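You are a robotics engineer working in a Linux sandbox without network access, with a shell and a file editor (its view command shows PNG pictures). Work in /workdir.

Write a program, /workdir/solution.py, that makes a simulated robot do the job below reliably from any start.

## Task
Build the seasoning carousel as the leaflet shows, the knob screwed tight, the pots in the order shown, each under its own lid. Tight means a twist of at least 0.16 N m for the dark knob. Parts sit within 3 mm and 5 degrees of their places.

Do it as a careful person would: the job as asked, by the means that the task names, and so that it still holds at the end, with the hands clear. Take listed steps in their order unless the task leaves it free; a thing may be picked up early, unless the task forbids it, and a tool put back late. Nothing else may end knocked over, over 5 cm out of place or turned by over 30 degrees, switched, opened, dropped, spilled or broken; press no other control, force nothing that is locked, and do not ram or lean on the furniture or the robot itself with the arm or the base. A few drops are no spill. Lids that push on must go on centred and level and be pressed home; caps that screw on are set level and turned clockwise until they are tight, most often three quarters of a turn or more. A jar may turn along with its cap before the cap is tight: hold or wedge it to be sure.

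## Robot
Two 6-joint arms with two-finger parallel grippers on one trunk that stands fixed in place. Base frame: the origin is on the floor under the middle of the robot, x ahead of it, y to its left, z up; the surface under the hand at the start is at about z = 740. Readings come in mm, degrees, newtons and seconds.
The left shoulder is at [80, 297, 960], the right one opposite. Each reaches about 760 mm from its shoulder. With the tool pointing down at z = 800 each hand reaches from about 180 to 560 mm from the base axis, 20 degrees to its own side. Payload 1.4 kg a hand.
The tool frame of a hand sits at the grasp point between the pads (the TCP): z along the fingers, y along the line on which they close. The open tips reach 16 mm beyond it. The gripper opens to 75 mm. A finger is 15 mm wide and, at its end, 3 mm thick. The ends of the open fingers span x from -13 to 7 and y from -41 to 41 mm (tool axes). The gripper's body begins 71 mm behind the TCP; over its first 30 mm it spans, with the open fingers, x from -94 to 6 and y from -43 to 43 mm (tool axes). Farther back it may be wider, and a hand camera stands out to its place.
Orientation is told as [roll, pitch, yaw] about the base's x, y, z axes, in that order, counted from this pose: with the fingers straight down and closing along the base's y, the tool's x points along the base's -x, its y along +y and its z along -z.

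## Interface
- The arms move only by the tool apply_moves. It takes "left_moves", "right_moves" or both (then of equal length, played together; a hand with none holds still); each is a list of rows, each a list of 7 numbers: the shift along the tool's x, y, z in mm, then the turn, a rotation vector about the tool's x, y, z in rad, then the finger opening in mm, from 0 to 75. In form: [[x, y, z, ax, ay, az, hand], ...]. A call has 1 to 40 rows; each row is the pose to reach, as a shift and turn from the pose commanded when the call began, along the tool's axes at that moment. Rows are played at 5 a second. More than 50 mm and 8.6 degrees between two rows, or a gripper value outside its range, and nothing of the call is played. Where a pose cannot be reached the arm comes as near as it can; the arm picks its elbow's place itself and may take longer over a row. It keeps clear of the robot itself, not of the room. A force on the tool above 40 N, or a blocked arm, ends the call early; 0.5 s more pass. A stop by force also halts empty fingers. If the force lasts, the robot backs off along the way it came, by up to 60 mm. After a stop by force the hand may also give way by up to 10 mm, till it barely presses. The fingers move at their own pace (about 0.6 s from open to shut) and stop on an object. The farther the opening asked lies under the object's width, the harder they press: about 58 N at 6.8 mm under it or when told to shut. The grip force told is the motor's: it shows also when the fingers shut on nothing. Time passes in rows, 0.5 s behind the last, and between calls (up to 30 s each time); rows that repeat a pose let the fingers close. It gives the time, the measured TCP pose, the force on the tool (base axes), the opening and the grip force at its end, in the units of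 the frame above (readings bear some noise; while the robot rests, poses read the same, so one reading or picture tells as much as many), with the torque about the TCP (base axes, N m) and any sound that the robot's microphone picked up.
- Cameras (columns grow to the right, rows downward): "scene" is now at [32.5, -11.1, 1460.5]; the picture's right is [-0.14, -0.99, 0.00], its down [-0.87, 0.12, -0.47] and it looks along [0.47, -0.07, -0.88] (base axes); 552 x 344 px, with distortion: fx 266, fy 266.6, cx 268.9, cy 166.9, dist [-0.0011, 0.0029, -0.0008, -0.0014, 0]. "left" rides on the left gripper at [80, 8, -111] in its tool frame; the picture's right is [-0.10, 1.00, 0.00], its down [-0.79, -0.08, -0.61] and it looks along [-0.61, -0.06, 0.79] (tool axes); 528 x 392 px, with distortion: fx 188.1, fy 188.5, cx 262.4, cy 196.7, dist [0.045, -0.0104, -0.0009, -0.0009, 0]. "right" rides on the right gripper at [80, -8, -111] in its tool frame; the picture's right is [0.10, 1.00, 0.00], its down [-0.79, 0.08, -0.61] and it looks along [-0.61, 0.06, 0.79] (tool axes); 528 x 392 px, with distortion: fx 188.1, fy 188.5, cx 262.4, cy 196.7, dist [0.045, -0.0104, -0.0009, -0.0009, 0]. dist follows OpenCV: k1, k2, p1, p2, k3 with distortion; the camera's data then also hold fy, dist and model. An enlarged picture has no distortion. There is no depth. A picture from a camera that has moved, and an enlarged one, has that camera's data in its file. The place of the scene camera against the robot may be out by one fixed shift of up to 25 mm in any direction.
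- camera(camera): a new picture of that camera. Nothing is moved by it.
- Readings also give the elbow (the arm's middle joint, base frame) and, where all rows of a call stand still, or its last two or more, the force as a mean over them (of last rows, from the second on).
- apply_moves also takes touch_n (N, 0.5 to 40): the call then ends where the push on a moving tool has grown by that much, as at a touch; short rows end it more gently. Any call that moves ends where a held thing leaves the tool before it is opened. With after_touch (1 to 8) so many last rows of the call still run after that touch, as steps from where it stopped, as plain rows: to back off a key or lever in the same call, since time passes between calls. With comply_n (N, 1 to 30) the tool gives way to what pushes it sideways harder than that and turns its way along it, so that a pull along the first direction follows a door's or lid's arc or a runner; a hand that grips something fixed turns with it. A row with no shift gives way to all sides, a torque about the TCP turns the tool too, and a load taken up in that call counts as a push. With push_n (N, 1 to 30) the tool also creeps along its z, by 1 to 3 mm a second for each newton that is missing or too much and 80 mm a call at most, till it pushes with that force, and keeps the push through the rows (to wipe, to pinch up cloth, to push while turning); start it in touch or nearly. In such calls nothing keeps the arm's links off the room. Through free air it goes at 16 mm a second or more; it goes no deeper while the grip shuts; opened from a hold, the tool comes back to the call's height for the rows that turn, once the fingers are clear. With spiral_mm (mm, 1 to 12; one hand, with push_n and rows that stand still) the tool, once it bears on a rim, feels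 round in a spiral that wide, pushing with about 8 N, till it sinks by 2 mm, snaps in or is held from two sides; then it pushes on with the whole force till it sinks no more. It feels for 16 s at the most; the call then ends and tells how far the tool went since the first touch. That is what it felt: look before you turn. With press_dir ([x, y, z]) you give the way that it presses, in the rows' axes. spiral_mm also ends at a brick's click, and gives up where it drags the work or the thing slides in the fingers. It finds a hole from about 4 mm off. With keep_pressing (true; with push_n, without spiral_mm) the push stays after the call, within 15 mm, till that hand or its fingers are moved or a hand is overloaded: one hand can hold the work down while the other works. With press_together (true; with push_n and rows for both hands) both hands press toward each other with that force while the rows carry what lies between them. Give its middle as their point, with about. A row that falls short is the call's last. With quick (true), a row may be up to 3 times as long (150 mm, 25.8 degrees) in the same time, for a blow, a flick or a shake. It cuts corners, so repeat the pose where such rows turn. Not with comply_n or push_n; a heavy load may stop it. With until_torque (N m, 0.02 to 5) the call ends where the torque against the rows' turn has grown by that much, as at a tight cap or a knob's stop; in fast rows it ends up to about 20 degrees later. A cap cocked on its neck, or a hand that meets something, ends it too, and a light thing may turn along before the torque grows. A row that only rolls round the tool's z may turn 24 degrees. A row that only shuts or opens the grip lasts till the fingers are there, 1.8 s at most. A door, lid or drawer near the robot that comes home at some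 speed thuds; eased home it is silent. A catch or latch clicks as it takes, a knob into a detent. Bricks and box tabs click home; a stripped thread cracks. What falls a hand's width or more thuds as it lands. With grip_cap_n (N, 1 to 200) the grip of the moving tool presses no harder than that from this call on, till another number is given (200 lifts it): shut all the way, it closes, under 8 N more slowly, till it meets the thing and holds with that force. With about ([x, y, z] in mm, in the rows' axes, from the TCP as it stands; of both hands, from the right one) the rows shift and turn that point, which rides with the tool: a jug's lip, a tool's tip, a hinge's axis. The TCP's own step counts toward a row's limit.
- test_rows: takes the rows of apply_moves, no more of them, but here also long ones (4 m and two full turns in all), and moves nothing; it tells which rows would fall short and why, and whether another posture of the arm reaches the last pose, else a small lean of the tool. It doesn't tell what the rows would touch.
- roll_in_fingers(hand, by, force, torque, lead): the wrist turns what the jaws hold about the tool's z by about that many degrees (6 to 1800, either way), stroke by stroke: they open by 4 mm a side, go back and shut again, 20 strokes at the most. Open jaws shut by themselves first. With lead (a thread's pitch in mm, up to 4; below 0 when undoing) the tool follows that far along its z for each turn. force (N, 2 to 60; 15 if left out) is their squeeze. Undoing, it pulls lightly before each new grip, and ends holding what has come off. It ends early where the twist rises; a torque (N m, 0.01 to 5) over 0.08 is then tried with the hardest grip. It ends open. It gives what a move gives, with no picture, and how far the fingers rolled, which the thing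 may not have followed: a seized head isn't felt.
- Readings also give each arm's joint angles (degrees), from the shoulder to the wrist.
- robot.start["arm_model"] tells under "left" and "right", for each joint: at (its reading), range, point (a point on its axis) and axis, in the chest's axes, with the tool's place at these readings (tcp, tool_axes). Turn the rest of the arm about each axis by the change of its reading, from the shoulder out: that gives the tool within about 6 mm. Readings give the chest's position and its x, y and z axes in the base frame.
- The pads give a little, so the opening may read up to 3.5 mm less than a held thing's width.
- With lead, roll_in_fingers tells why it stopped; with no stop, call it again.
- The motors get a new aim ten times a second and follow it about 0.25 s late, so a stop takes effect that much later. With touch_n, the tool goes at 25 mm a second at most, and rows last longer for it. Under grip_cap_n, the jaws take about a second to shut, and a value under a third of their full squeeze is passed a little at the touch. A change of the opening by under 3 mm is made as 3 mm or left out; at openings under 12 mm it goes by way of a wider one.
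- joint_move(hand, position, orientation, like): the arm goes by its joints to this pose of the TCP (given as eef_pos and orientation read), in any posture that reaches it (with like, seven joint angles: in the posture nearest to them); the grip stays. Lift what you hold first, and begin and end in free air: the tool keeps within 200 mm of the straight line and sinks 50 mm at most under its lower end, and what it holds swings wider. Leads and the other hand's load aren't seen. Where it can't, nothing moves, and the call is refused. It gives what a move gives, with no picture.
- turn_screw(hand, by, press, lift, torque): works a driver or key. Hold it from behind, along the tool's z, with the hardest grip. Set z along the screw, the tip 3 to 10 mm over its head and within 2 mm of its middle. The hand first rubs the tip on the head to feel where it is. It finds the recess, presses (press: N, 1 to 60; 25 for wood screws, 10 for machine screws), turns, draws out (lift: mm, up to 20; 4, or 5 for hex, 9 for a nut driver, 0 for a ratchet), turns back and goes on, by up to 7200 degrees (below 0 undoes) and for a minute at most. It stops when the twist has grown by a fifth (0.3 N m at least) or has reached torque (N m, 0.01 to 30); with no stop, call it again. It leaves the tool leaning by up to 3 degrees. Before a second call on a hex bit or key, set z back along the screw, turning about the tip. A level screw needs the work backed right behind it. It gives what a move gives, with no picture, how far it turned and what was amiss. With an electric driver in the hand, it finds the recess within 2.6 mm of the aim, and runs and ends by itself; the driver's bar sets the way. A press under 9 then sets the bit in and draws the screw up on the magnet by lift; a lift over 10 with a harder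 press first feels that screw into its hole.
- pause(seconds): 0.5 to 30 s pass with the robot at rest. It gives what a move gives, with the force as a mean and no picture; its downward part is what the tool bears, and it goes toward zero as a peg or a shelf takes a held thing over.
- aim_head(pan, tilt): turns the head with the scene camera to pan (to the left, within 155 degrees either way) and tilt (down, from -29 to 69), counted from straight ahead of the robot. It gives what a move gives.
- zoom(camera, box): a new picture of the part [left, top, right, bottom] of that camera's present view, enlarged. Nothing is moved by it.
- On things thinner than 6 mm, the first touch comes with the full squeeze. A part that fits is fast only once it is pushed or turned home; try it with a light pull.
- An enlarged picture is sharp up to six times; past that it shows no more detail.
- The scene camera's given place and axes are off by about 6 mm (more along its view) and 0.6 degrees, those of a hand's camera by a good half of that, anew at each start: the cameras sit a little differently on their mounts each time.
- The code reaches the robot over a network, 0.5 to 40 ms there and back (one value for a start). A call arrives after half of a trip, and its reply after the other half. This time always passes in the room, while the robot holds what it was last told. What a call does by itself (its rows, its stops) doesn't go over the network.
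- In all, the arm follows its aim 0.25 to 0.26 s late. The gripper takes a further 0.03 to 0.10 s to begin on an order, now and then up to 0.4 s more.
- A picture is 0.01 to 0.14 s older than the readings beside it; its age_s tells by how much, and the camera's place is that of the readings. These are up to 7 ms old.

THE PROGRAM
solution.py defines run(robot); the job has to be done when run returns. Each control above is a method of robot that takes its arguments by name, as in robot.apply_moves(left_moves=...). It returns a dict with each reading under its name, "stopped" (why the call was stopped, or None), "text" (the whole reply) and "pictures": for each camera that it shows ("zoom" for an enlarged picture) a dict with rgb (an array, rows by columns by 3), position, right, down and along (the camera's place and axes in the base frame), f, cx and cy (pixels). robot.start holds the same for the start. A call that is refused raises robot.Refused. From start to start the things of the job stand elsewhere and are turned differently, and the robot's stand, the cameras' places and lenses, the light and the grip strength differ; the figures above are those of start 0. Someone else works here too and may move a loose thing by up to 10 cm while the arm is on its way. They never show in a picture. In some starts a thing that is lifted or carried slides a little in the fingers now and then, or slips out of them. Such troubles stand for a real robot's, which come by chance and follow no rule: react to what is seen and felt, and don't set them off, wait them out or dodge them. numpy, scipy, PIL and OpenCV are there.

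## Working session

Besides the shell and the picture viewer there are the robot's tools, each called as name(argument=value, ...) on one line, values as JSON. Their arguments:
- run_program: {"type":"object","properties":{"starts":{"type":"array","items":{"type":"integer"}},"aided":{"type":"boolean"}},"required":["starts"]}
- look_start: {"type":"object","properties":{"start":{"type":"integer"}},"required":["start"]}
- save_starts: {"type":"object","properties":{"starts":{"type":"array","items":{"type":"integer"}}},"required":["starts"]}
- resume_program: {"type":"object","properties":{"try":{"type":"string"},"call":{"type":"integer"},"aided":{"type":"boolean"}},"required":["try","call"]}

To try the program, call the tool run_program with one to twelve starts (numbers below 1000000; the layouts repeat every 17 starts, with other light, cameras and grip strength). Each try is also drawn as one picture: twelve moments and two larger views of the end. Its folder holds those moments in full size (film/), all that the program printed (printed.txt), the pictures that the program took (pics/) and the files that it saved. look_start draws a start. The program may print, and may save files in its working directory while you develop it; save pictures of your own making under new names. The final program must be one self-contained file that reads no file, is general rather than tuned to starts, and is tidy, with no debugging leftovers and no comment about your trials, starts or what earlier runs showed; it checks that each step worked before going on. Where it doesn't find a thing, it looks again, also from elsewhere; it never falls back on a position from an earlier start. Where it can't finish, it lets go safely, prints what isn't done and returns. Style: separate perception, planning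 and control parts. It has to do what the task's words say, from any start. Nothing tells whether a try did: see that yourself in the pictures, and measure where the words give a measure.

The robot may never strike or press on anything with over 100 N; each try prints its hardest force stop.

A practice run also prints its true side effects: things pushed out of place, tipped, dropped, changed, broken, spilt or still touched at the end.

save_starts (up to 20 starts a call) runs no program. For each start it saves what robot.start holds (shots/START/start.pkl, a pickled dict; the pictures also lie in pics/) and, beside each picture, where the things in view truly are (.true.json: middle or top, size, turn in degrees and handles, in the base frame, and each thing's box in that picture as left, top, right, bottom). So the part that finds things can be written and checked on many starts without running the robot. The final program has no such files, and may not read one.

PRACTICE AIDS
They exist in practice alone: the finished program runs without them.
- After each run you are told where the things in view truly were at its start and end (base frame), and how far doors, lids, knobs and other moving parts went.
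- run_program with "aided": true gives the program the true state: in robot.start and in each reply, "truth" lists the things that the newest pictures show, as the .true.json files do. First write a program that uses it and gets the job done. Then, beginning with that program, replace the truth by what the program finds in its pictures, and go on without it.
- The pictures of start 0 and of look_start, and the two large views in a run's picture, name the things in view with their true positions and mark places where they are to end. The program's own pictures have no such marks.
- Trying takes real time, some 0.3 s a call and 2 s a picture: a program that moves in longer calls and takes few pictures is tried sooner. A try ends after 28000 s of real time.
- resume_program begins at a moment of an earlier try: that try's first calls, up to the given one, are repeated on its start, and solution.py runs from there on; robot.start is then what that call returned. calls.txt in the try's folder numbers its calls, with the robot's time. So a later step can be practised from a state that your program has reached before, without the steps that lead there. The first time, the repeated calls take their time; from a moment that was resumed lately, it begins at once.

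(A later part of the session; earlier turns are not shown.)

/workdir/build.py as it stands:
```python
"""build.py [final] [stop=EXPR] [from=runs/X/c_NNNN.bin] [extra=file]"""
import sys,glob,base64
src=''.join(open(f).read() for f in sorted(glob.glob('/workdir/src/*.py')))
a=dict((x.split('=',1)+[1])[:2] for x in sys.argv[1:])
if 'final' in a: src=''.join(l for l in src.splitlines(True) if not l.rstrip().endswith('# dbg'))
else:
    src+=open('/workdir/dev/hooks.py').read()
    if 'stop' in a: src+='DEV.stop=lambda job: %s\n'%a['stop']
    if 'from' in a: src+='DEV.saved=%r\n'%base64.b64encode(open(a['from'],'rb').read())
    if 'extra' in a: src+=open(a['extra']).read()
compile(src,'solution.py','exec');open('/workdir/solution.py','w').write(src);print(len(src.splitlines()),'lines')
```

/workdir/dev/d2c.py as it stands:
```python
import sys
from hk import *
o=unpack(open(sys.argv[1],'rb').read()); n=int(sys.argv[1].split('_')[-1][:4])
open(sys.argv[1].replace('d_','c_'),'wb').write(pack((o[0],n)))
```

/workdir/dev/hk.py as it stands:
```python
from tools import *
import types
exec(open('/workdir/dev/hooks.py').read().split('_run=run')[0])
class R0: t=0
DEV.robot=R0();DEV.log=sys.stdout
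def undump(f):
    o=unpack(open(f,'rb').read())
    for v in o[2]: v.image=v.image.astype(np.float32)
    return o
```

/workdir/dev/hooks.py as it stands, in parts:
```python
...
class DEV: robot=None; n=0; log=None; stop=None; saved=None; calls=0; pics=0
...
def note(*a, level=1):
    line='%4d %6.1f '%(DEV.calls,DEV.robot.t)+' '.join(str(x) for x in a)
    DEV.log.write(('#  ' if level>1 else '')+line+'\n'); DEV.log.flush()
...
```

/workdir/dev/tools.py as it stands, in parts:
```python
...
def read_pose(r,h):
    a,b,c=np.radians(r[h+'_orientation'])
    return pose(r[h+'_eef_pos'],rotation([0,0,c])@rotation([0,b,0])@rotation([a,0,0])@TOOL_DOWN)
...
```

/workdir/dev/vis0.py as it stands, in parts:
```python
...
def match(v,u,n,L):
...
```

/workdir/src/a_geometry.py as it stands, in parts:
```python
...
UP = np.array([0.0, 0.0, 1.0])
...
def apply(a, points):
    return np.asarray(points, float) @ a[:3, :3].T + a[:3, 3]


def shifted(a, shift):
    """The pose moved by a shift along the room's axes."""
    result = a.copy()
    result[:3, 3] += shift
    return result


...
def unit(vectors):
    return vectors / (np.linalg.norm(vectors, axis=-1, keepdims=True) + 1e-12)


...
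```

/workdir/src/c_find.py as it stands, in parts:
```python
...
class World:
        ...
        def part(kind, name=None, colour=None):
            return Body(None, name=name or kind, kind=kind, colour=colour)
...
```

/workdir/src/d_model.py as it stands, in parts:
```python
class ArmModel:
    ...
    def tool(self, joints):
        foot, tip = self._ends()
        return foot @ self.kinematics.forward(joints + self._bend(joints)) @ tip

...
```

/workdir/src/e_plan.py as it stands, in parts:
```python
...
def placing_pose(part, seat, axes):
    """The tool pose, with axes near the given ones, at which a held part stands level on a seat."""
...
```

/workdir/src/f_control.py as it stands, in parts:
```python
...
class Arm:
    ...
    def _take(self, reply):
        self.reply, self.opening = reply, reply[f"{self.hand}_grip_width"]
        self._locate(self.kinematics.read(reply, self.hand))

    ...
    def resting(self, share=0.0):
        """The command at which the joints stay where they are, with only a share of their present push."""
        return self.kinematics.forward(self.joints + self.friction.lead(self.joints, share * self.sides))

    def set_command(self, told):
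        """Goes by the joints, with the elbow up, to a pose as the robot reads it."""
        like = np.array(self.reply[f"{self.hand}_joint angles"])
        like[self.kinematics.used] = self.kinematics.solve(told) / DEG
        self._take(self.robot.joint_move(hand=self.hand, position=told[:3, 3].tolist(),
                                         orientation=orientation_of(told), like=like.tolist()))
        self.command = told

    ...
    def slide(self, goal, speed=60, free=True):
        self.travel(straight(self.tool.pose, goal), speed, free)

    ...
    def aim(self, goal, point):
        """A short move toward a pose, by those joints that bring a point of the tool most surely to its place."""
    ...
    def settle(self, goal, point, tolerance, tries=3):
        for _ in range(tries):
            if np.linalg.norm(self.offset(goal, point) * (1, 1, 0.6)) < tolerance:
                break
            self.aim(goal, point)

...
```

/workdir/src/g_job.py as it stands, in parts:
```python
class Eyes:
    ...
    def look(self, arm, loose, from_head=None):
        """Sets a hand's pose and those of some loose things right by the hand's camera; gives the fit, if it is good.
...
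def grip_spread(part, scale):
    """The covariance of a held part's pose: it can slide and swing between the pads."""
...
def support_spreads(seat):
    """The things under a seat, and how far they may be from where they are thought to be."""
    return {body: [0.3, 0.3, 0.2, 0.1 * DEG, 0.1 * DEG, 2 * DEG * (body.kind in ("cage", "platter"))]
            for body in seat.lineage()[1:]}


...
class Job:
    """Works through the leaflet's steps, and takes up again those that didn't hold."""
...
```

```bash
cd /workdir; grep -av '^#' runs/024_start41/log.txt | cut -c1-420
```

```text
 488  804.1 look 0.80 493 |  0.91 [ 0.89 -0.44 -0.46  0.08  0.03  0.06] | knob 0.79 [ 0.   -0.   -2.02  0.    0.    0.  ]
 490  808.1 idle short ang 25.1 twist 0.107 T [0.03, -0.02, 0.11] F [-0.7, 0.3, -1.4] lead [-0.08 -1.03 -0.23 -0.4   0.46  0.37] off [-3.55 -0.92 -2.22] 42.8 0.1 None []
 494  819.6 idle long ang 140.1 twist 0.094 T [0.07, -0.05, 0.09] F [-4.8, -1.7, 0.7] lead [-0.12  0.79 -0.53  0.69  0.43  0.58] off [ 1.04 -0.96 -0.02] 42.8 0.1 None []
 499  831.2 time_s: 831.2 | left_eef_pos: [119.5, 504.7, 1006.7] | left_orientation: [1.1, 5.0, 79.3] | left_force: [0.1, -0.4, -0.6] | left_torque: [-0.02, 0.01, 0.06] | left_grip_width: 34.0 | left_finger_force: 0.0 | left_joint angles: [-74.3, 1.4, 0.0, 98.2, 85.5, 90.6, 5.0] | left_elbow: [67.1, 325.9, 1224.0] | right_eef_pos: [507.4, -195.7, 840.4] | right_orientation: [-4.5, -13.7, 74.0] | right_force: [0.1, 0.
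 499  831.2 long36 ang 9.5 twist -0.070 T [-0.01, 0.09, -0.07] F [0.1, 0.2, -0.7] lead [ 0.01 -0.    0.01 -0.01 -0.02 -0.01] off [ 1.13 -0.79  0.17] 28.9 35.2 stopped in row 3 (right hand): the torque grew by the amount asked; the commanded pose is now the measured one []
 505  837.7 step ang 5.1 twist 0.101 T [0.03, 0.07, 0.09] F [3.8, 0.0, 0.3] lead [-0.01 -0.89  0.36 -0.18  0.36  0.64] off [ 0.86 -1.23  1.6 ] 28.7 52.7 None []
 506  839.1 step ang 9.7 twist 0.096 T [0.06, -0.25, 0.08] F [5.6, 1.0, -1.4] lead [-0.02 -1.04  0.62 -0.46  0.39  1.04] off [ 1.08 -1.21  1.59] 28.7 52.5 None []
 507  840.5 step ang 14.7 twist 0.091 T [0.05, 0.05, 0.08] F [3.9, 1.0, -1.4] lead [ 0.01 -0.88  0.35 -0.28  0.41  1.03] off [ 0.73 -1.48  1.6 ] 28.7 52.2 None []
 508  841.8 step ang 19.5 twist 0.076 T [-0.02, -0.26, 0.07] F [2.2, 0.6, -1.8] lead [-0.03 -0.98  0.51 -0.49  0.37  1.19] off [ 0.61 -1.47  1.54] 28.7 52.3 None []
 509  843.2 step ang 24.6 twist 0.085 T [0.05, 0.12, 0.06] F [11.2, 2.6, -0.4] lead [-0.1  -0.89  0.45 -0.4   0.32  1.06] off [ 0.63 -1.06  1.9 ] 28.7 52.8 None []
 510  844.5 step ang 29.6 twist 0.175 T [-0.1, -0.06, 0.16] F [6.2, 1.3, 0.2] lead [-0.03 -0.98  0.5  -0.41  0.4   1.14] off [ 0.8  -1.39  1.44] 28.7 52.9 None []
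 511  845.9 step ang 34.2 twist 0.188 T [-0.01, 0.37, 0.17] F [7.0, 0.5, -0.9] lead [-0.04 -0.64 -0.08  0.08  0.45  1.5 ] off [ 0.51 -1.51  1.52] 28.7 52.3 None []
 512  847.3 step ang 38.6 twist 0.270 T [-0.02, -0.02, 0.26] F [4.0, 0.2, -1.2] lead [ 0.   -0.72  0.04 -0.1   0.67  2.1 ] off [ 0.52 -1.64  1.49] 28.7 52.7 None []
 513  848.6 step ang 43.1 twist 0.280 T [-0.01, -0.02, 0.28] F [0.3, 0.8, -2.3] lead [-0.04 -0.9   0.33 -0.39  0.66  2.61] off [ 0.58 -1.73  1.36] 28.7 52.5 None []
 514  850.0 step ang 48.2 twist 0.352 T [-0.02, 0.07, 0.36] F [-3.5, 0.2, 2.0] lead [-0.09  0.86  0.44 -0.42  0.6   2.46] off [ 0.36 -1.57  0.22] 28.7 52.9 None []
 519  858.0 short hard ang 22.4 twist 0.535 T [-0.08, 0.19, 0.5] F [6.6, 1.3, 0.2] lead [ 0.1  -0.95  0.27 -0.94  0.32  3.57] off [-0.67 -4.35  0.79] 28.7 53.8 None []
 524  864.7 short hard ang 21.7 twist 0.515 T [0.03, 0.1, 0.51] F [4.4, 2.2, -0.7] lead [-0.24 -1.08  0.36  0.19  1.15  3.75] off [3.24 1.25 0.68] 28.6 53.1 None []
 529  871.5 short hard ang 21.9 twist 0.585 T [0.01, 0.14, 0.58] F [6.7, 1.5, -0.7] lead [-0.25 -0.99  0.37  0.07  1.07  3.63] off [2.92 1.09 1.35] 28.6 54.2 None []
 533  877.1 idle short ang 25.1 twist 0.052 T [0.03, -0.03, 0.05] F [3.4, 1.3, -0.7] lead [-0.17 -0.82  0.16 -0.45  0.59  0.45] off [-1.73 -0.41  1.54] 42.7 0.0 None []
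 538  884.3 short 36 ang 22.9 twist 0.451 T [-0.05, 0.04, 0.43] F [5.2, 1.3, -0.4] lead [-0.04 -0.84  0.11 -0.41  0.48  2.92] off [ 0.09 -3.08  1.16] 28.9 34.5 None []
 543  891.7 short 36 ang 23.1 twist 0.390 T [0.02, 0.21, 0.37] F [8.0, 1.8, -0.5] lead [-0.2  -1.02  0.57 -0.45  0.49  2.5 ] off [ 1.53 -1.08  1.76] 28.7 34.6 None []
 548  898.0 time_s: 898.0 | left_eef_pos: [119.6, 504.7, 1006.8] | left_orientation: [1.0, 5.0, 79.3] | left_force: [0.0, 0.1, 0.2] | left_torque: [-0.03, -0.02, -0.02] | left_grip_width: 34.0 | left_finger_force: 0.0 | left_joint angles: [-74.4, 1.4, 0.0, 98.1, 85.5, 90.6, 4.9] | left_elbow: [67.1, 325.9, 1224.0] | right_eef_pos: [507.0, -194.2, 840.2] | right_orientation: [-4.9, -12.9, 83.6] | right_force: [-7.7, -
 548  898.0 long36 ang 0.0 twist -0.211 T [0.04, -0.06, -0.2] F [-7.7, -1.2, -3.0] lead [ 0.03 -0.01 -0.01  0.02  0.02  0.03] off [ 0.62  0.18 -0.18] 29.1 34.3 stopped in row 2 (right hand): the torque grew by the amount asked; the commanded pose is now the measured one []
 554  904.0 time_s: 904.0 | left_eef_pos: [119.6, 504.7, 1006.8] | left_orientation: [1.0, 5.0, 79.3] | left_force: [-0.4, -0.4, -0.6] | left_torque: [0.0, 0.06, 0.01] | left_grip_width: 34.0 | left_finger_force: 0.1 | left_joint angles: [-74.3, 1.4, 0.0, 98.1, 85.5, 90.6, 4.9] | left_elbow: [67.1, 325.9, 1224.0] | right_eef_pos: [507.4, -195.9, 839.9] | right_orientation: [-4.5, -12.9, 82.1] | right_force: [-2.0, -0
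 554  904.0 long hard ang 1.5 twist -0.096 T [-0.01, 0.05, -0.09] F [-2.0, -0.5, -1.0] lead [-0.01  0.01  0.   -0.   -0.02 -0.04] off [ 0.91 -1.23 -0.18] 28.7 52.8 stopped in row 3 (right hand): the torque grew by the amount asked; the commanded pose is now the measured one []
 560  910.0 time_s: 910.0 | left_eef_pos: [119.6, 504.7, 1006.8] | left_orientation: [1.0, 5.0, 79.3] | left_force: [-0.7, 0.2, 0.1] | left_torque: [0.01, 0.01, 0.0] | left_grip_width: 34.0 | left_finger_force: 0.0 | left_joint angles: [-74.3, 1.4, 0.0, 98.1, 85.5, 90.6, 4.9] | left_elbow: [67.1, 325.9, 1224.0] | right_eef_pos: [507.7, -195.4, 839.9] | right_orientation: [-4.9, -13.0, 82.0] | right_force: [-1.4, -0.2
 560  910.0 long hard ang 1.6 twist -0.063 T [0.0, -0.05, -0.06] F [-1.4, -0.2, -1.0] lead [ 0.01  0.03 -0.04  0.02  0.03 -0.  ] off [ 1.16 -0.74 -0.32] 28.7 53.5 stopped in row 3 (right hand): the torque grew by the amount asked; the commanded pose is now the measured one []
 565  913.8 look 0.80 503 |  0.83 [ 0.75 -0.21 -0.58  0.03  0.01  0.02] | knob 0.72 [-0.   0.  -0.6  0.   0.   0. ]
```

```bash
cd /workdir && cat > dev/lowst.py <<'E'
import sys,glob,re,numpy as np,collections
np.set_printoptions(precision=1,suppress=True,linewidth=200)
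S=collections.defaultdict(list)
vec=lambda s:np.array([float(x) for x in s.replace(',',' ').split()])
for d in sorted(sum([glob.glob('/workdir/runs/%s*'%a) for a in sys.argv[1:]],[])):
    try: L=[l.rstrip()[12:] for l in open(d+'/log.txt') if not l.startswith('#')]
    except FileNotFoundError: continue
    for i,t in enumerate(L):
        if t.startswith('MOVE'):
            w=t.split(' cost')[0].split();kind=[k for k in('bush','cage','ball','platter','knob','pot','lid') if k in w][0];hand=w[-1]
            seat=vec(t.split('-> [')[1][:-1]);r=seat[:2]-(60,300 if hand=='left' else -300);r/=np.linalg.norm(r);M=np.array([r,[-r[1],r[0]]]);al=None
        if t.startswith('align'): al=vec(t.split('[')[1].split(']')[0])
        m=re.match(r'lower to (\S+): (\S+) \[(.*?)\]',t)
        if m and seat[2]>745:
            blocked=float(m[2])>max(float(m[1]),0)+4
            if blocked or float(m[1])==-2: S[kind,blocked].append(np.r_[M@al[:2],M@vec(m[3]),float(m[2])])
for k in sorted(S):
    A=np.array(S[k]);print(k,len(A),'align',A[:,:2].mean(0),A[:,:2].std(0),'end',A[:,2:].mean(0),A[:,2:].std(0))
    if k[0]=='knob' or k[1]: print(A)
E
python dev/lowst.py 018 020 023; grep -n '"knob"' src/a_geometry.py src/c_find.py
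```

```text
('bush', False) 8 align [-0.1 -0.4] [0.3 0.4] end [ 0.  -0.2 -0.1] [0.6 0.3 1.3]
('bush', True) 2 align [-0.1  0.1] [0.  0.2] end [ 1.4  1.7 18.1] [1.2 1.3 1.8]
[[-0.1 -0.1  0.2  0.5 20. ]
 [-0.1  0.3  2.6  3.  16.3]]
('cage', False) 9 align [-0.3 -0.2] [0.4 0.5] end [ 0.3 -0.1 -0.3] [0.8 0.7 0.7]
('knob', False) 12 align [ 0.2 -0.3] [0.8 0.9] end [-1.2  0.   1.1] [1.1 0.7 1. ]
[[-0.   0.4 -1.1  0.2  1.2]
 [-0.1 -0.  -2.   0.4  1.5]
 [ 0.6 -0.1 -1.   0.4 -0.9]
 [ 1.3 -0.3 -1.7  0.5  1.1]
 [ 0.6 -0.3 -0.6  0.9 -0.1]
 [ 0.2 -1.2 -2.5 -1.7  0.2]
 [-0.7 -2.8  1.6 -0.2  3. ]
 [-1.  -0.2 -2.  -0.9  1.2]
 [-0.2 -0.2 -2.1  0.3  1.8]
 [-0.9  0.3 -2.1  0.7  1.4]
 [ 1.8  1.   0.   0.1  1.7]
 [ 0.3 -0.1 -1.2 -0.5  1. ]]
('knob', True) 17 align [-0.  -0.4] [1.  0.4] end [ 1.2 -0.1  7.1] [1.6 0.7 1.6]
[[-1.3  0.1 -1.2  0.2 10.1]
 [-0.6 -0.7 -2.5 -0.2  9. ]
 [ 0.1 -0.2  2.4 -0.2  8.6]
 [ 0.3 -1.   1.8 -1.3  9.1]
 [ 0.5 -0.2 -1.1  0.1  5.1]
 [-3.5 -1.1 -0.7  0.4  5.3]
 [ 0.1 -0.4  1.   0.3  5.1]
 [ 1.  -0.4  2.5 -0.2  5.9]
 [ 0.1 -0.1  2.5  1.3  6.4]
 [ 0.9  0.   2.3  0.1  7.5]
 [ 0.4 -0.6  2.  -0.5  7.9]
 [ 0.1 -0.2  1.7  0.7  8.4]
 [ 1.   0.4  2.6  0.2  5.3]
 [ 0.3 -0.   1.5 -0.2  5.5]
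 [-0.3 -1.   1.3 -1.   5.9]
 [ 0.2 -0.5  2.9 -1.7  6.6]
 [ 0.4 -0.5  1.2 -0.3  8.4]]
('lid', False) 28 align [-4.1 -0.1] [11.2  4.1] end [-2.5 -0.5  0.6] [12.1  2.   1.5]
('lid', True) 26 align [-16.3   0.1] [8.1 2.6] end [-11.2   0.2   8.6] [9.4 1.5 0.6]
[[  0.2   0.7  11.4  -1.5   8.2]
 [  0.7   0.4   8.8   0.7   7.8]
 [  0.6  -0.    7.6  -0.1   7.8]
 [ -8.4   0.2  -1.1   0.2   8.2]
 [-18.5   0.   -9.3   0.8   8.1]
 [-12.    1.8  -6.3  -0.3   8.1]
 [-19.3   2.  -12.2   0.3   7.8]
 [-18.5   1.2 -13.6  -0.8   7.8]
 [-24.2   2.8 -19.2   2.    8.6]
 [-23.3   0.4 -18.8   0.9   8.3]
 [-27.1  -0.3 -22.4   2.1   9.8]
 [-24.5 -10.8 -21.1   1.7   8.6]
 [-24.7   0.8 -18.6  -4.6   8.3]
 [ -9.6   1.1  -8.7   1.3   9.7]
 [-13.5   1.5  -9.6  -1.4   9.2]
 [-15.8   0.5  -9.6  -0.1   8.9]
 [-18.4   1.1 -11.4  -0.4   8.4]
 [-13.3   0.5  -9.7   1.1   8.9]
 [-25.3   0.4 -23.9   2.    9.7]
 [-24.8  -5.3 -21.    0.9   9.1]
 [-24.9   0.4 -20.   -0.6   9.2]
 [-14.1   1.3 -10.4   0.9   9.1]
 [-14.7   0.9 -13.6   1.5   8.4]
 [-11.3   0.6  -9.7  -2.4   7.9]
 [-13.2   0.2  -6.8  -1.1   7.6]
 [-25.    0.2 -22.6   0.5   8.9]]
('platter', False) 9 align [-0.1  0.2] [0.4 0.4] end [ 0.6 -0.2 -0.6] [0.3 0.8 0.8]
('pot', False) 32 align [0.  0.3] [0.6 0.7] end [ 0.9  0.1 -0.3] [0.9 0.6 0.9]
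src/a_geometry.py:247:    "knob": Shape(tubes=[(0, 14.5, 0, 30), (0, 10, 0, 34)],
src/c_find.py:150:                "knob": self.brightness < 0.55,
src/c_find.py:202:SEAT_HEIGHTS = {"bush": 12.0, "cage": 17.0, "ball": -5.0, "platter": 32.0, "knob": 66.8, "pot": 6.0, "lid": 35.6}
src/c_find.py:207:    return Body(upright((*spot, SEAT_HEIGHTS[kind] + THREAD * (kind == "knob"))), parent, kind=kind)
src/c_find.py:219:        self.bush, self.knob = part("bush"), part("knob")
```

```bash
cd /workdir && cat dev/crop.py; sed -n 225,262p src/a_geometry.py; python dev/crop.py 023_start40 knob 335 354 366 416 423 >/dev/null
```

```text
from hk import *
# crop.py RUN name call[:viewindex]...
run,name=sys.argv[1:3];ims=[]
for a in sys.argv[3:]:
    c,*k=a.split(':');job,arm,views,loose=undump('runs/%s/d_%04d.bin'%(run,int(c)));w=job.world
    if arm: fit=Fit(views,w.things,{arm.tool:arm.model.spread(arm.joints),**loose},reaches=(12,9,6,4,3,2,2))
    v=views[int(k[0]) if k else 0];b=[b for b in w.things if b.name==name][0]
    mid=apply(b.pose,UP*b.shape.height/2);r=(max(b.shape.radius,b.shape.height/2)+14)/v.mm_per_pixel(mid);p=v.pixels(mid);s=200/r
    M=np.array([[s,0,200-s*p[0]],[0,s,200-s*p[1]]])
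    im=cv2.warpAffine((255*(v.image/255.)**.6).astype(np.uint8)[...,::-1],M,(400,400),flags=cv2.INTER_CUBIC);ims.append(im.copy())
    for o in w.things:
        P,_=visible_outline(v,o,w.things,2.5)
        for x,y in v.pixels(P)@M[:,:2].T+M[:,2]: cv2.circle(im,(int(x*16),int(y*16)),20,(255,0,255) if o is b else (255,255,0),-1,cv2.LINE_AA,4)
    cv2.putText(im,a,(5,18),0,.6,(0,255,255),2);ims.append(im)
mosaic(ims,4,'pics/a.png')

HOLES = ring(58.0, 8)
POCKETS = ring(66.0, 4, np.pi / 4)
DIMPLES = np.array([(x, y) for x in (-23, 23) for y in (-63, -21, 21, 63)], float)
TRAY_CORNERS = np.array([(45, 85, 8), (-45, 85, 8), (-45, -85, 8), (45, -85, 8)], float)
SHAPES = {
    "tray": Shape(slab=tuple(TRAY_CORNERS[0]), lines=list(zip(TRAY_CORNERS, np.roll(TRAY_CORNERS, 1, axis=0))),
                  circles=[(x, y, 8.3, 8) for x, y in DIMPLES], period=np.pi),
    "base": Shape(tubes=[(0, 85, 0, 12), (79, 85, 0, 17), (0, 6, 0, 69), (0, 4, 0, 85)],
                  circles=[(85, 0), (84.3, 17), (79, 16.7), (50, 12), (66, 12)],
                  walls=[(85, 0, 16), (6, 14, 68)]),
    "bush": Shape(tubes=[(0, 16, 0, 5), (6.3, 10, 0, 52)],
                  circles=[(16, 0), (16, 5), (8.8, 53), (6.1, 53)], walls=[(10, 5, 51)]),
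    "cage": Shape(tubes=[(0, 46, 0, 7), (0, 75, 0, 6), (70, 75, 0, 7), (10.35, 16, 0, 23)],
                  circles=[(75, 0), (75, 7), (16, 23), (10.2, 23)] + [(x, y, 10.4, 5.6) for x, y in HOLES],
                  walls=[(16, 7, 23)], period=np.pi / 4),
    "ball": Shape(tubes=[(0, 8.5, 3, 17)], sphere=10.0),
    "platter": Shape(tubes=[(0, 105, 0, 6), (102, 105, 0, 9), (10.4, 21, 0, 32)]
                     + [(x, y, 24.4, 27, 0, 12.3) for x, y in POCKETS],
                     circles=[(104.3, 0.3), (105, 9), (102, 9), (21, 32), (10.2, 32), (20.8, 6)]
                     + [(x, y, r, z) for x, y in POCKETS for r, z in ((24.65, 10.8), (26.35, 12.4), (27.1, 6))],
                     walls=[(21, 6, 32)], period=np.pi / 2),
    "knob": Shape(tubes=[(0, 14.5, 0, 30), (0, 10, 0, 34)],
                  circles=[(14.5, 0), (14.5, 30), (9, 34)], walls=[(14.5, 0, 30)]),
    "pot": Shape(tubes=[(0, 22.4, 0, 4), (20.1, 22.4, 0, 42)],
                 circles=[(22.4, 0), (22.4, 42), (20.1, 42)], walls=[(22.4, 0, 42)]),
    "lid": Shape(tubes=[(0, 19.5, 0, 8), (0, 24, 7, 9), (0, 15, 7, 12), (0, 7.4, 0, 27.5)],
                 circles=[(24, 8.3), (6.3, 27.7)], walls=[(7.4, 14, 26)]),
}

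CAMERA_SIDE = {"left": 8.0, "right": -8.0}
# One finger, as (x, distance from its pad, z) along the tool's axes: its corners, and the edges that its camera sees.
FINGER = np.array([(7, 0, 16), (7, 3, 16), (-7, 0, 16), (-7, 3, 16), (7, 8, -11), (-29, 0, -11), (-29, 7, -11),
                   (-50, 0, -32), (-50, 15, -32), (7, 25, -50), (7, 0, -62), (7, 27, -62), (-50, 0, -62),
                   (-50, 27, -62)], float)
FINGER_EDGES = np.array([[(6.8, 2.8, 15.7), (6.8, 7.6, -11.4)], [(6.8, 7.6, -11.4), (6.8, 17.4, -35)],
                         [(6.8, 0.9, 15.7), (6.8, 1.6, 15.7)], [(6.8, 1.6, 15.7), (6.8, 2.4, 15.7)],
                         [(6.8, 0, 15.7), (-5.5, -0.1, 14.8)], [(-12, 0.1, 8.8), (-38, 1.3, -22.3)]])
```

View /workdir/pics/a.png

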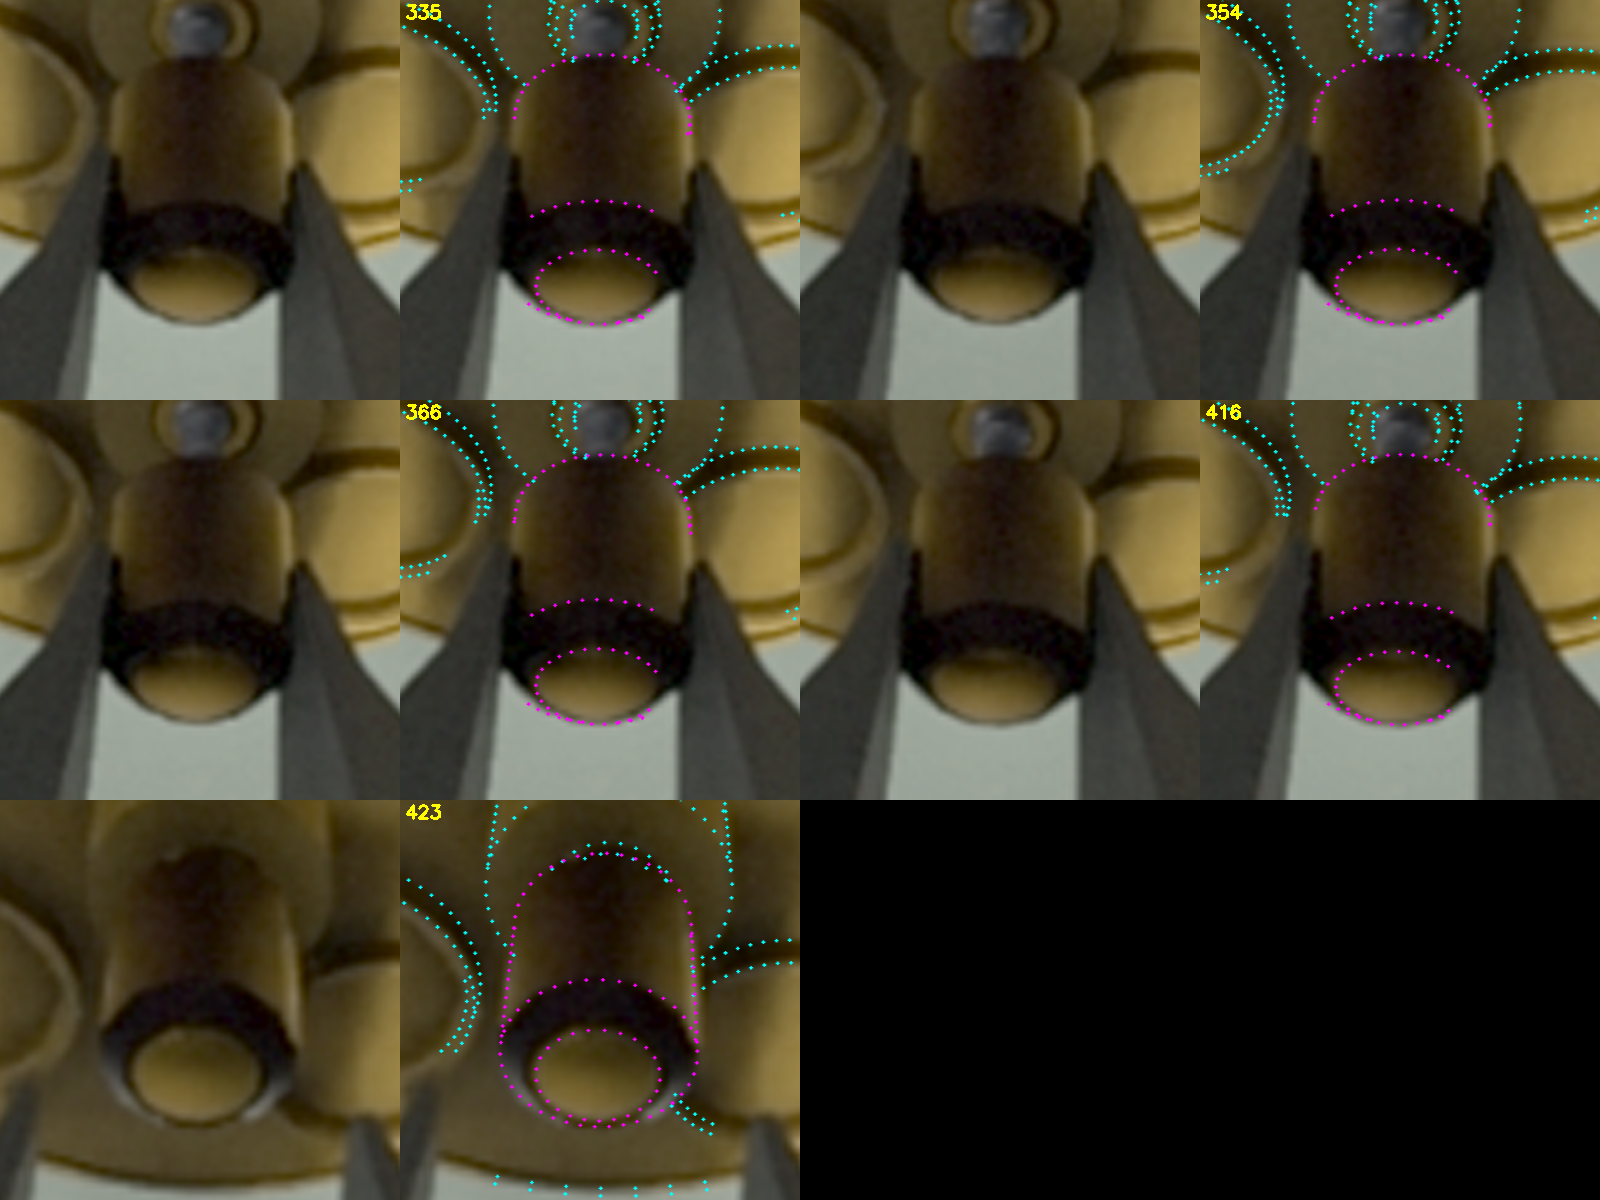

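```bash
cd /workdir && cd dev && python d2c.py ../runs/023_start43/d_0341.bin && cd .. && cat > dev/x7.py <<'E'
def xb(self):
    move=self.move; arm,part,seat=move.arm,move.part,move.seat
    self.eyes.look(arm,{part:grip_spread(part,0.5),**support_spreads(seat)})
    point=apply(part.local,np.zeros(3))
    out=unit((seat.position-arm.kinematics.points[0])*(1,1,0)); side=np.cross(UP,out); M=np.array([out,side,UP])
    level=placing_pose(part,seat,move.put)
    def where(): return M@(part.position-seat.position)
    def land(o):
        g=shifted(level,UP*16+o[0]*out+o[1]*side)
        arm.slide(shifted(arm.tool.pose,UP*(18-where()[2])),60,free=False)
        arm.aim(g,point);arm.settle(g,point,0.7,3);a=where()
        arm.slide(shifted(arm.tool.pose,UP*(1-where()[2])),free=False)
        note('landed',o,a,where(),arm.reply[arm.hand+'_force'])
        return where()[2]>3.8
    for k,o in enumerate([(1,0),(1,0),(-1,1.8),(-1,1.8),(-1,-1.8),(-1,-1.8),(-4,0),(-4,0),(2,2),(2,2),(-1.5,0),(-1.5,0),(-1.5,0),(-1.5,0)]):
        try:
            if not land(o): continue
            t=DEV.robot.t
            if k%2==0:
                d=(arm.command[:3,:3].T@-UP).tolist()
                arm._take(arm.robot.apply_moves(**{arm.hand+'_moves':[[0,0,0,0,0,0,arm.grip]]*3},push_n=6,spiral_mm=4,press_dir=d))
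                note('spiral %.1f s'%(DEV.robot.t-t),where(),arm.reply[arm.hand+'_force'],arm.reply['stopped'],[l for l in arm.reply['text'].split('\n') if not l.startswith(('left_','right_','chest','head','time'))])
                arm.command=read_pose(arm.reply,arm.hand);arm.set_command(arm.resting())
            else:
                for n,(a,b) in enumerate([(-4,0),(1.5,1.5),(-4,1.5),(1.5,-1.5),(-4,-1.5),(1.5,0)]):
                    arm.slide(shifted(level,a*out+b*side+UP*0),15,free=False)
                    note('rub',a,b,where(),arm.reply[arm.hand+'_force'])
                    if where()[2]<3: break
        except Trouble as e: note('trouble',e)
        if k%4==3:
            arm.slide(shifted(arm.tool.pose,UP*(18-where()[2])),60,free=False)
            self.eyes.look(arm,{part:grip_spread(part,0.5),**support_spreads(seat)});point=apply(part.local,np.zeros(3));level=placing_pose(part,seat,move.put)
Job.build=xb
E
python build.py from=runs/023_start43/c_0341.bin extra=dev/x7.py; sed -n '340,343p' runs/023_start43/calls.txt
```

```text
2182 lines
340 471.5 s apply_moves
341 471.5 s camera
342 473.2 s apply_moves
343 474.5 s apply_moves
```

resume_program(try="023_start43", call=341)

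```text
start 43: the program ran to its end; ended at 658 s after 102 calls; force stops 0; side effects: cr knob is still touched; picture: runs/025_start43/film.png
truly, at the start (base frame, mm): brass bush middle [286.0, 371.0, 766.0], turned 30.0 degrees; ball cage middle [647.0, 159.0, 752.0], turned -87.0 degrees; steel ball middle [543.0, 387.0, 750.0], turned -3.0 degrees; steel ball middle [534.0, 163.0, 750.0], turned 148.0 degrees; steel ball middle [641.0, 328.0, 750.0], turned 87.0 degrees; steel ball middle [356.0, -59.0, 750.0], turned 164.0 degrees; steel ball middle [555.0, 316.0, 750.0], turned 117.0 degrees; steel ball middle [328.0, 303.0, 750.0], turned -172.0 degrees; steel ball middle [442.0, 141.0, 750.0], turned 156.0 degrees; steel ball middle [361.0, 74.0, 750.0], turned 34.0 degrees; gold platter middle [685.0, -150.0, 756.0], turned -90.0 degrees; red pot middle [547.0, -358.0, 761.0], turned 176.0 degrees; red lid middle [299.0, -202.0, 754.0], turned 81.0 degrees; green pot middle [690.0, 26.0, 761.0], turned -63.0 degrees; green lid middle [582.0, -506.0, 754.0], turned -92.0 degrees; blue pot middle [262.0, -304.0, 761.0], turned -70.0 degrees
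truly, at the end (base frame, mm): brass bush middle [505.0, 0.0, 778.0], turned -72.0 degrees; gold platter middle [505.0, 0.0, 788.0], turned -91.0 degrees; red pot middle [547.0, -358.0, 761.0], turned 176.0 degrees; red lid middle [299.0, -202.0, 754.0], turned 81.0 degrees; green pot middle [690.0, 26.0, 761.0], turned -63.0 degrees; green lid middle [582.0, -506.0, 754.0], turned -92.0 degrees; blue pot middle [262.0, -304.0, 761.0], turned -70.0 degrees; blue lid middle [527.0, -267.0, 754.0], turned -67.0 degrees; yellow pot middle [342.0, -325.0, 761.0], turned 69.0 degrees; yellow lid middle [470.0, -164.0, 754.0], turned 113.0 degrees; dark knob middle [505.0, 0.0, 832.0], turned 78.0 degrees; carousel foot middle [505.0, 0.0, 780.0], turned -90.0 degrees; ball rack middle [465.0, 285.0, 745.0], turned -90.0 degrees; leaflet middle [909.0, 0.0, 873.0], turned -90.0 degrees
calls 443 pics 2 cpu 4
```

```bash
cd /workdir; grep -av '^#' runs/025_start43/log.txt | cut -c1-330
```

```text
 342  471.5 look 0.77 456 |  0.54 [0.15 0.12 0.12 0.03 0.03 0.03] | knob 0.76 [-0.31 -0.04 -0.06 -0.04  0.03 -0.04]
 348  479.1 landed (1, 0) [-1.96  0.48 14.84] [-1.83  0.03  0.8 ] [-0.7, 0.5, 2.5]
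 351  483.1 landed (1, 0) [ 0.67  0.34 16.35] [ 3.24 -0.01  5.94] [3.1, -3.1, 4.6]
 352  484.9 rub -4 0 [3.24 1.48 7.41] [6.5, -5.6, 0.1]
 353  486.6 rub 1.5 1.5 [2.03 1.67 6.36] [-7.1, 3.6, 1.9]
 354  488.3 rub -4 1.5 [2.6  1.8  7.42] [6.5, -4.9, 1.0]
 355  490.1 rub 1.5 -1.5 [ 3.16 -1.37  6.39] [-3.7, 3.7, 1.8]
 356  491.8 rub -4 -1.5 [ 3.59 -1.06  7.48] [6.8, -4.3, 0.6]
 357  493.5 rub 1.5 0 [3.08 0.74 6.27] [-6.5, 4.5, 0.5]
 363  501.6 landed (-1, 1.8) [ 0.85  1.71 18.03] [1.66 1.31 6.04] [0.0, -0.4, 5.0]
 364  518.7 spiral 17.1 s [4.17 0.59 5.35] [0.0, 0.4, 9.3] None ["left joints allow a turn about the tool's z of: [120.0, -110.0]", 'the left tool went since the first touch: [0.4, 0.2, 0.3]']
 371  527.4 landed (-1, 1.8) [-1.72  1.78 15.43] [-1.43  0.97  0.97] [0.9, -0.6, 1.2]
 377  535.3 landed (-1, -1.8) [-1.46 -1.26 15.91] [ 0.61 -2.03  6.18] [0.2, -0.5, 5.5]
 378  552.2 spiral 16.9 s [ 3.59 -2.54  5.31] [3.7, -3.1, 8.8] None ["left joints allow a turn about the tool's z of: [120.0, -120.0]", 'the left tool went since the first touch: [0.6, -0.1, 0.2]']
 382  557.4 landed (-1, -1.8) [-1.07 -2.27 15.75] [ 0.35 -2.39  6.18] [1.8, 0.1, 4.1]
 383  559.5 rub -4 0 [ 0.9  -1.99  7.21] [6.5, -3.6, 0.5]
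 384  561.2 rub 1.5 1.5 [2.47 0.54 5.81] [-9.7, 5.9, 0.3]
 385  563.0 rub -4 1.5 [ 2.4  -0.22  7.15] [4.7, -3.3, 0.4]
 386  564.7 rub 1.5 -1.5 [ 3.2  -1.56  6.18] [-7.0, 4.8, 0.8]
 387  566.5 rub -4 -1.5 [ 2.78 -1.45  7.12] [5.8, -3.5, 0.9]
 388  568.2 rub 1.5 0 [3.41 0.42 6.08] [-5.6, 3.7, 0.9]
 393  574.9 landed (-4, 0) [-3.97 -0.51 16.01] [-0.9  -0.22  4.57] [1.4, -0.3, 2.4]
 394  592.4 spiral 17.5 s [-1.05  2.08 -0.36] [4.0, -2.9, 8.8] None ["left joints allow a turn about the tool's z of: [120.0, -120.0]", 'the left tool went since the first touch: [0.3, -0.1, -0.2]']
 401  601.4 landed (-4, 0) [-2.74  0.05 17.31] [-1.35  0.5   3.17] [3.7, -2.6, 2.0]
 407  609.4 landed (2, 2) [ 1.13  2.14 14.05] [-1.24  2.29  0.53] [-3.1, 1.8, 1.3]
 410  613.8 landed (2, 2) [ 1.9   2.44 16.56] [2.15 3.28 6.05] [3.2, -3.6, 5.5]
 411  615.5 rub -4 0 [1.91 0.7  7.04] [7.9, -4.7, 0.7]
 412  617.2 rub 1.5 1.5 [1.86 0.81 6.32] [-2.5, 1.5, 1.4]
 413  619.0 rub -4 1.5 [2.45 2.57 7.09] [6.8, -4.4, -0.3]
 414  620.7 rub 1.5 -1.5 [1.82 0.28 5.88] [-6.2, 4.8, 1.2]
 415  622.5 rub -4 -1.5 [ 1.9  -1.4   7.11] [6.1, -3.5, 1.1]
 416  624.2 rub 1.5 0 [0.26 1.41 5.3 ] [-6.4, 4.3, 0.8]
 422  631.9 landed (-1.5, 0) [-2.57 -0.1  14.83] [-1.28  0.69  3.09] [-0.5, -0.6, 1.5]
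 428  639.5 landed (-1.5, 0) [-1.35  0.82 15.32] [-0.97 -0.03  3.99] [3.2, -1.8, 2.4]
 429  641.0 rub -4 0 [-0.68  0.18  1.87] [6.5, -3.6, -1.3]
 431  642.5 look 0.78 453 |  1.12 [ 0.44 -0.26  0.53  0.03  0.09 -0.01] | knob 0.70 [-0.29 -0.5  -0.65  0.03 -0.09 -0.  ]
 437  650.0 landed (-1.5, 0) [-2.21  0.32 15.42] [-1.38  0.18  0.76] [2.9, -1.1, 3.8]
 443  658.4 landed (-1.5, 0) [-1.61  0.21 14.19] [-1.86  0.06  1.69] [0.1, -0.2, 1.8]
```

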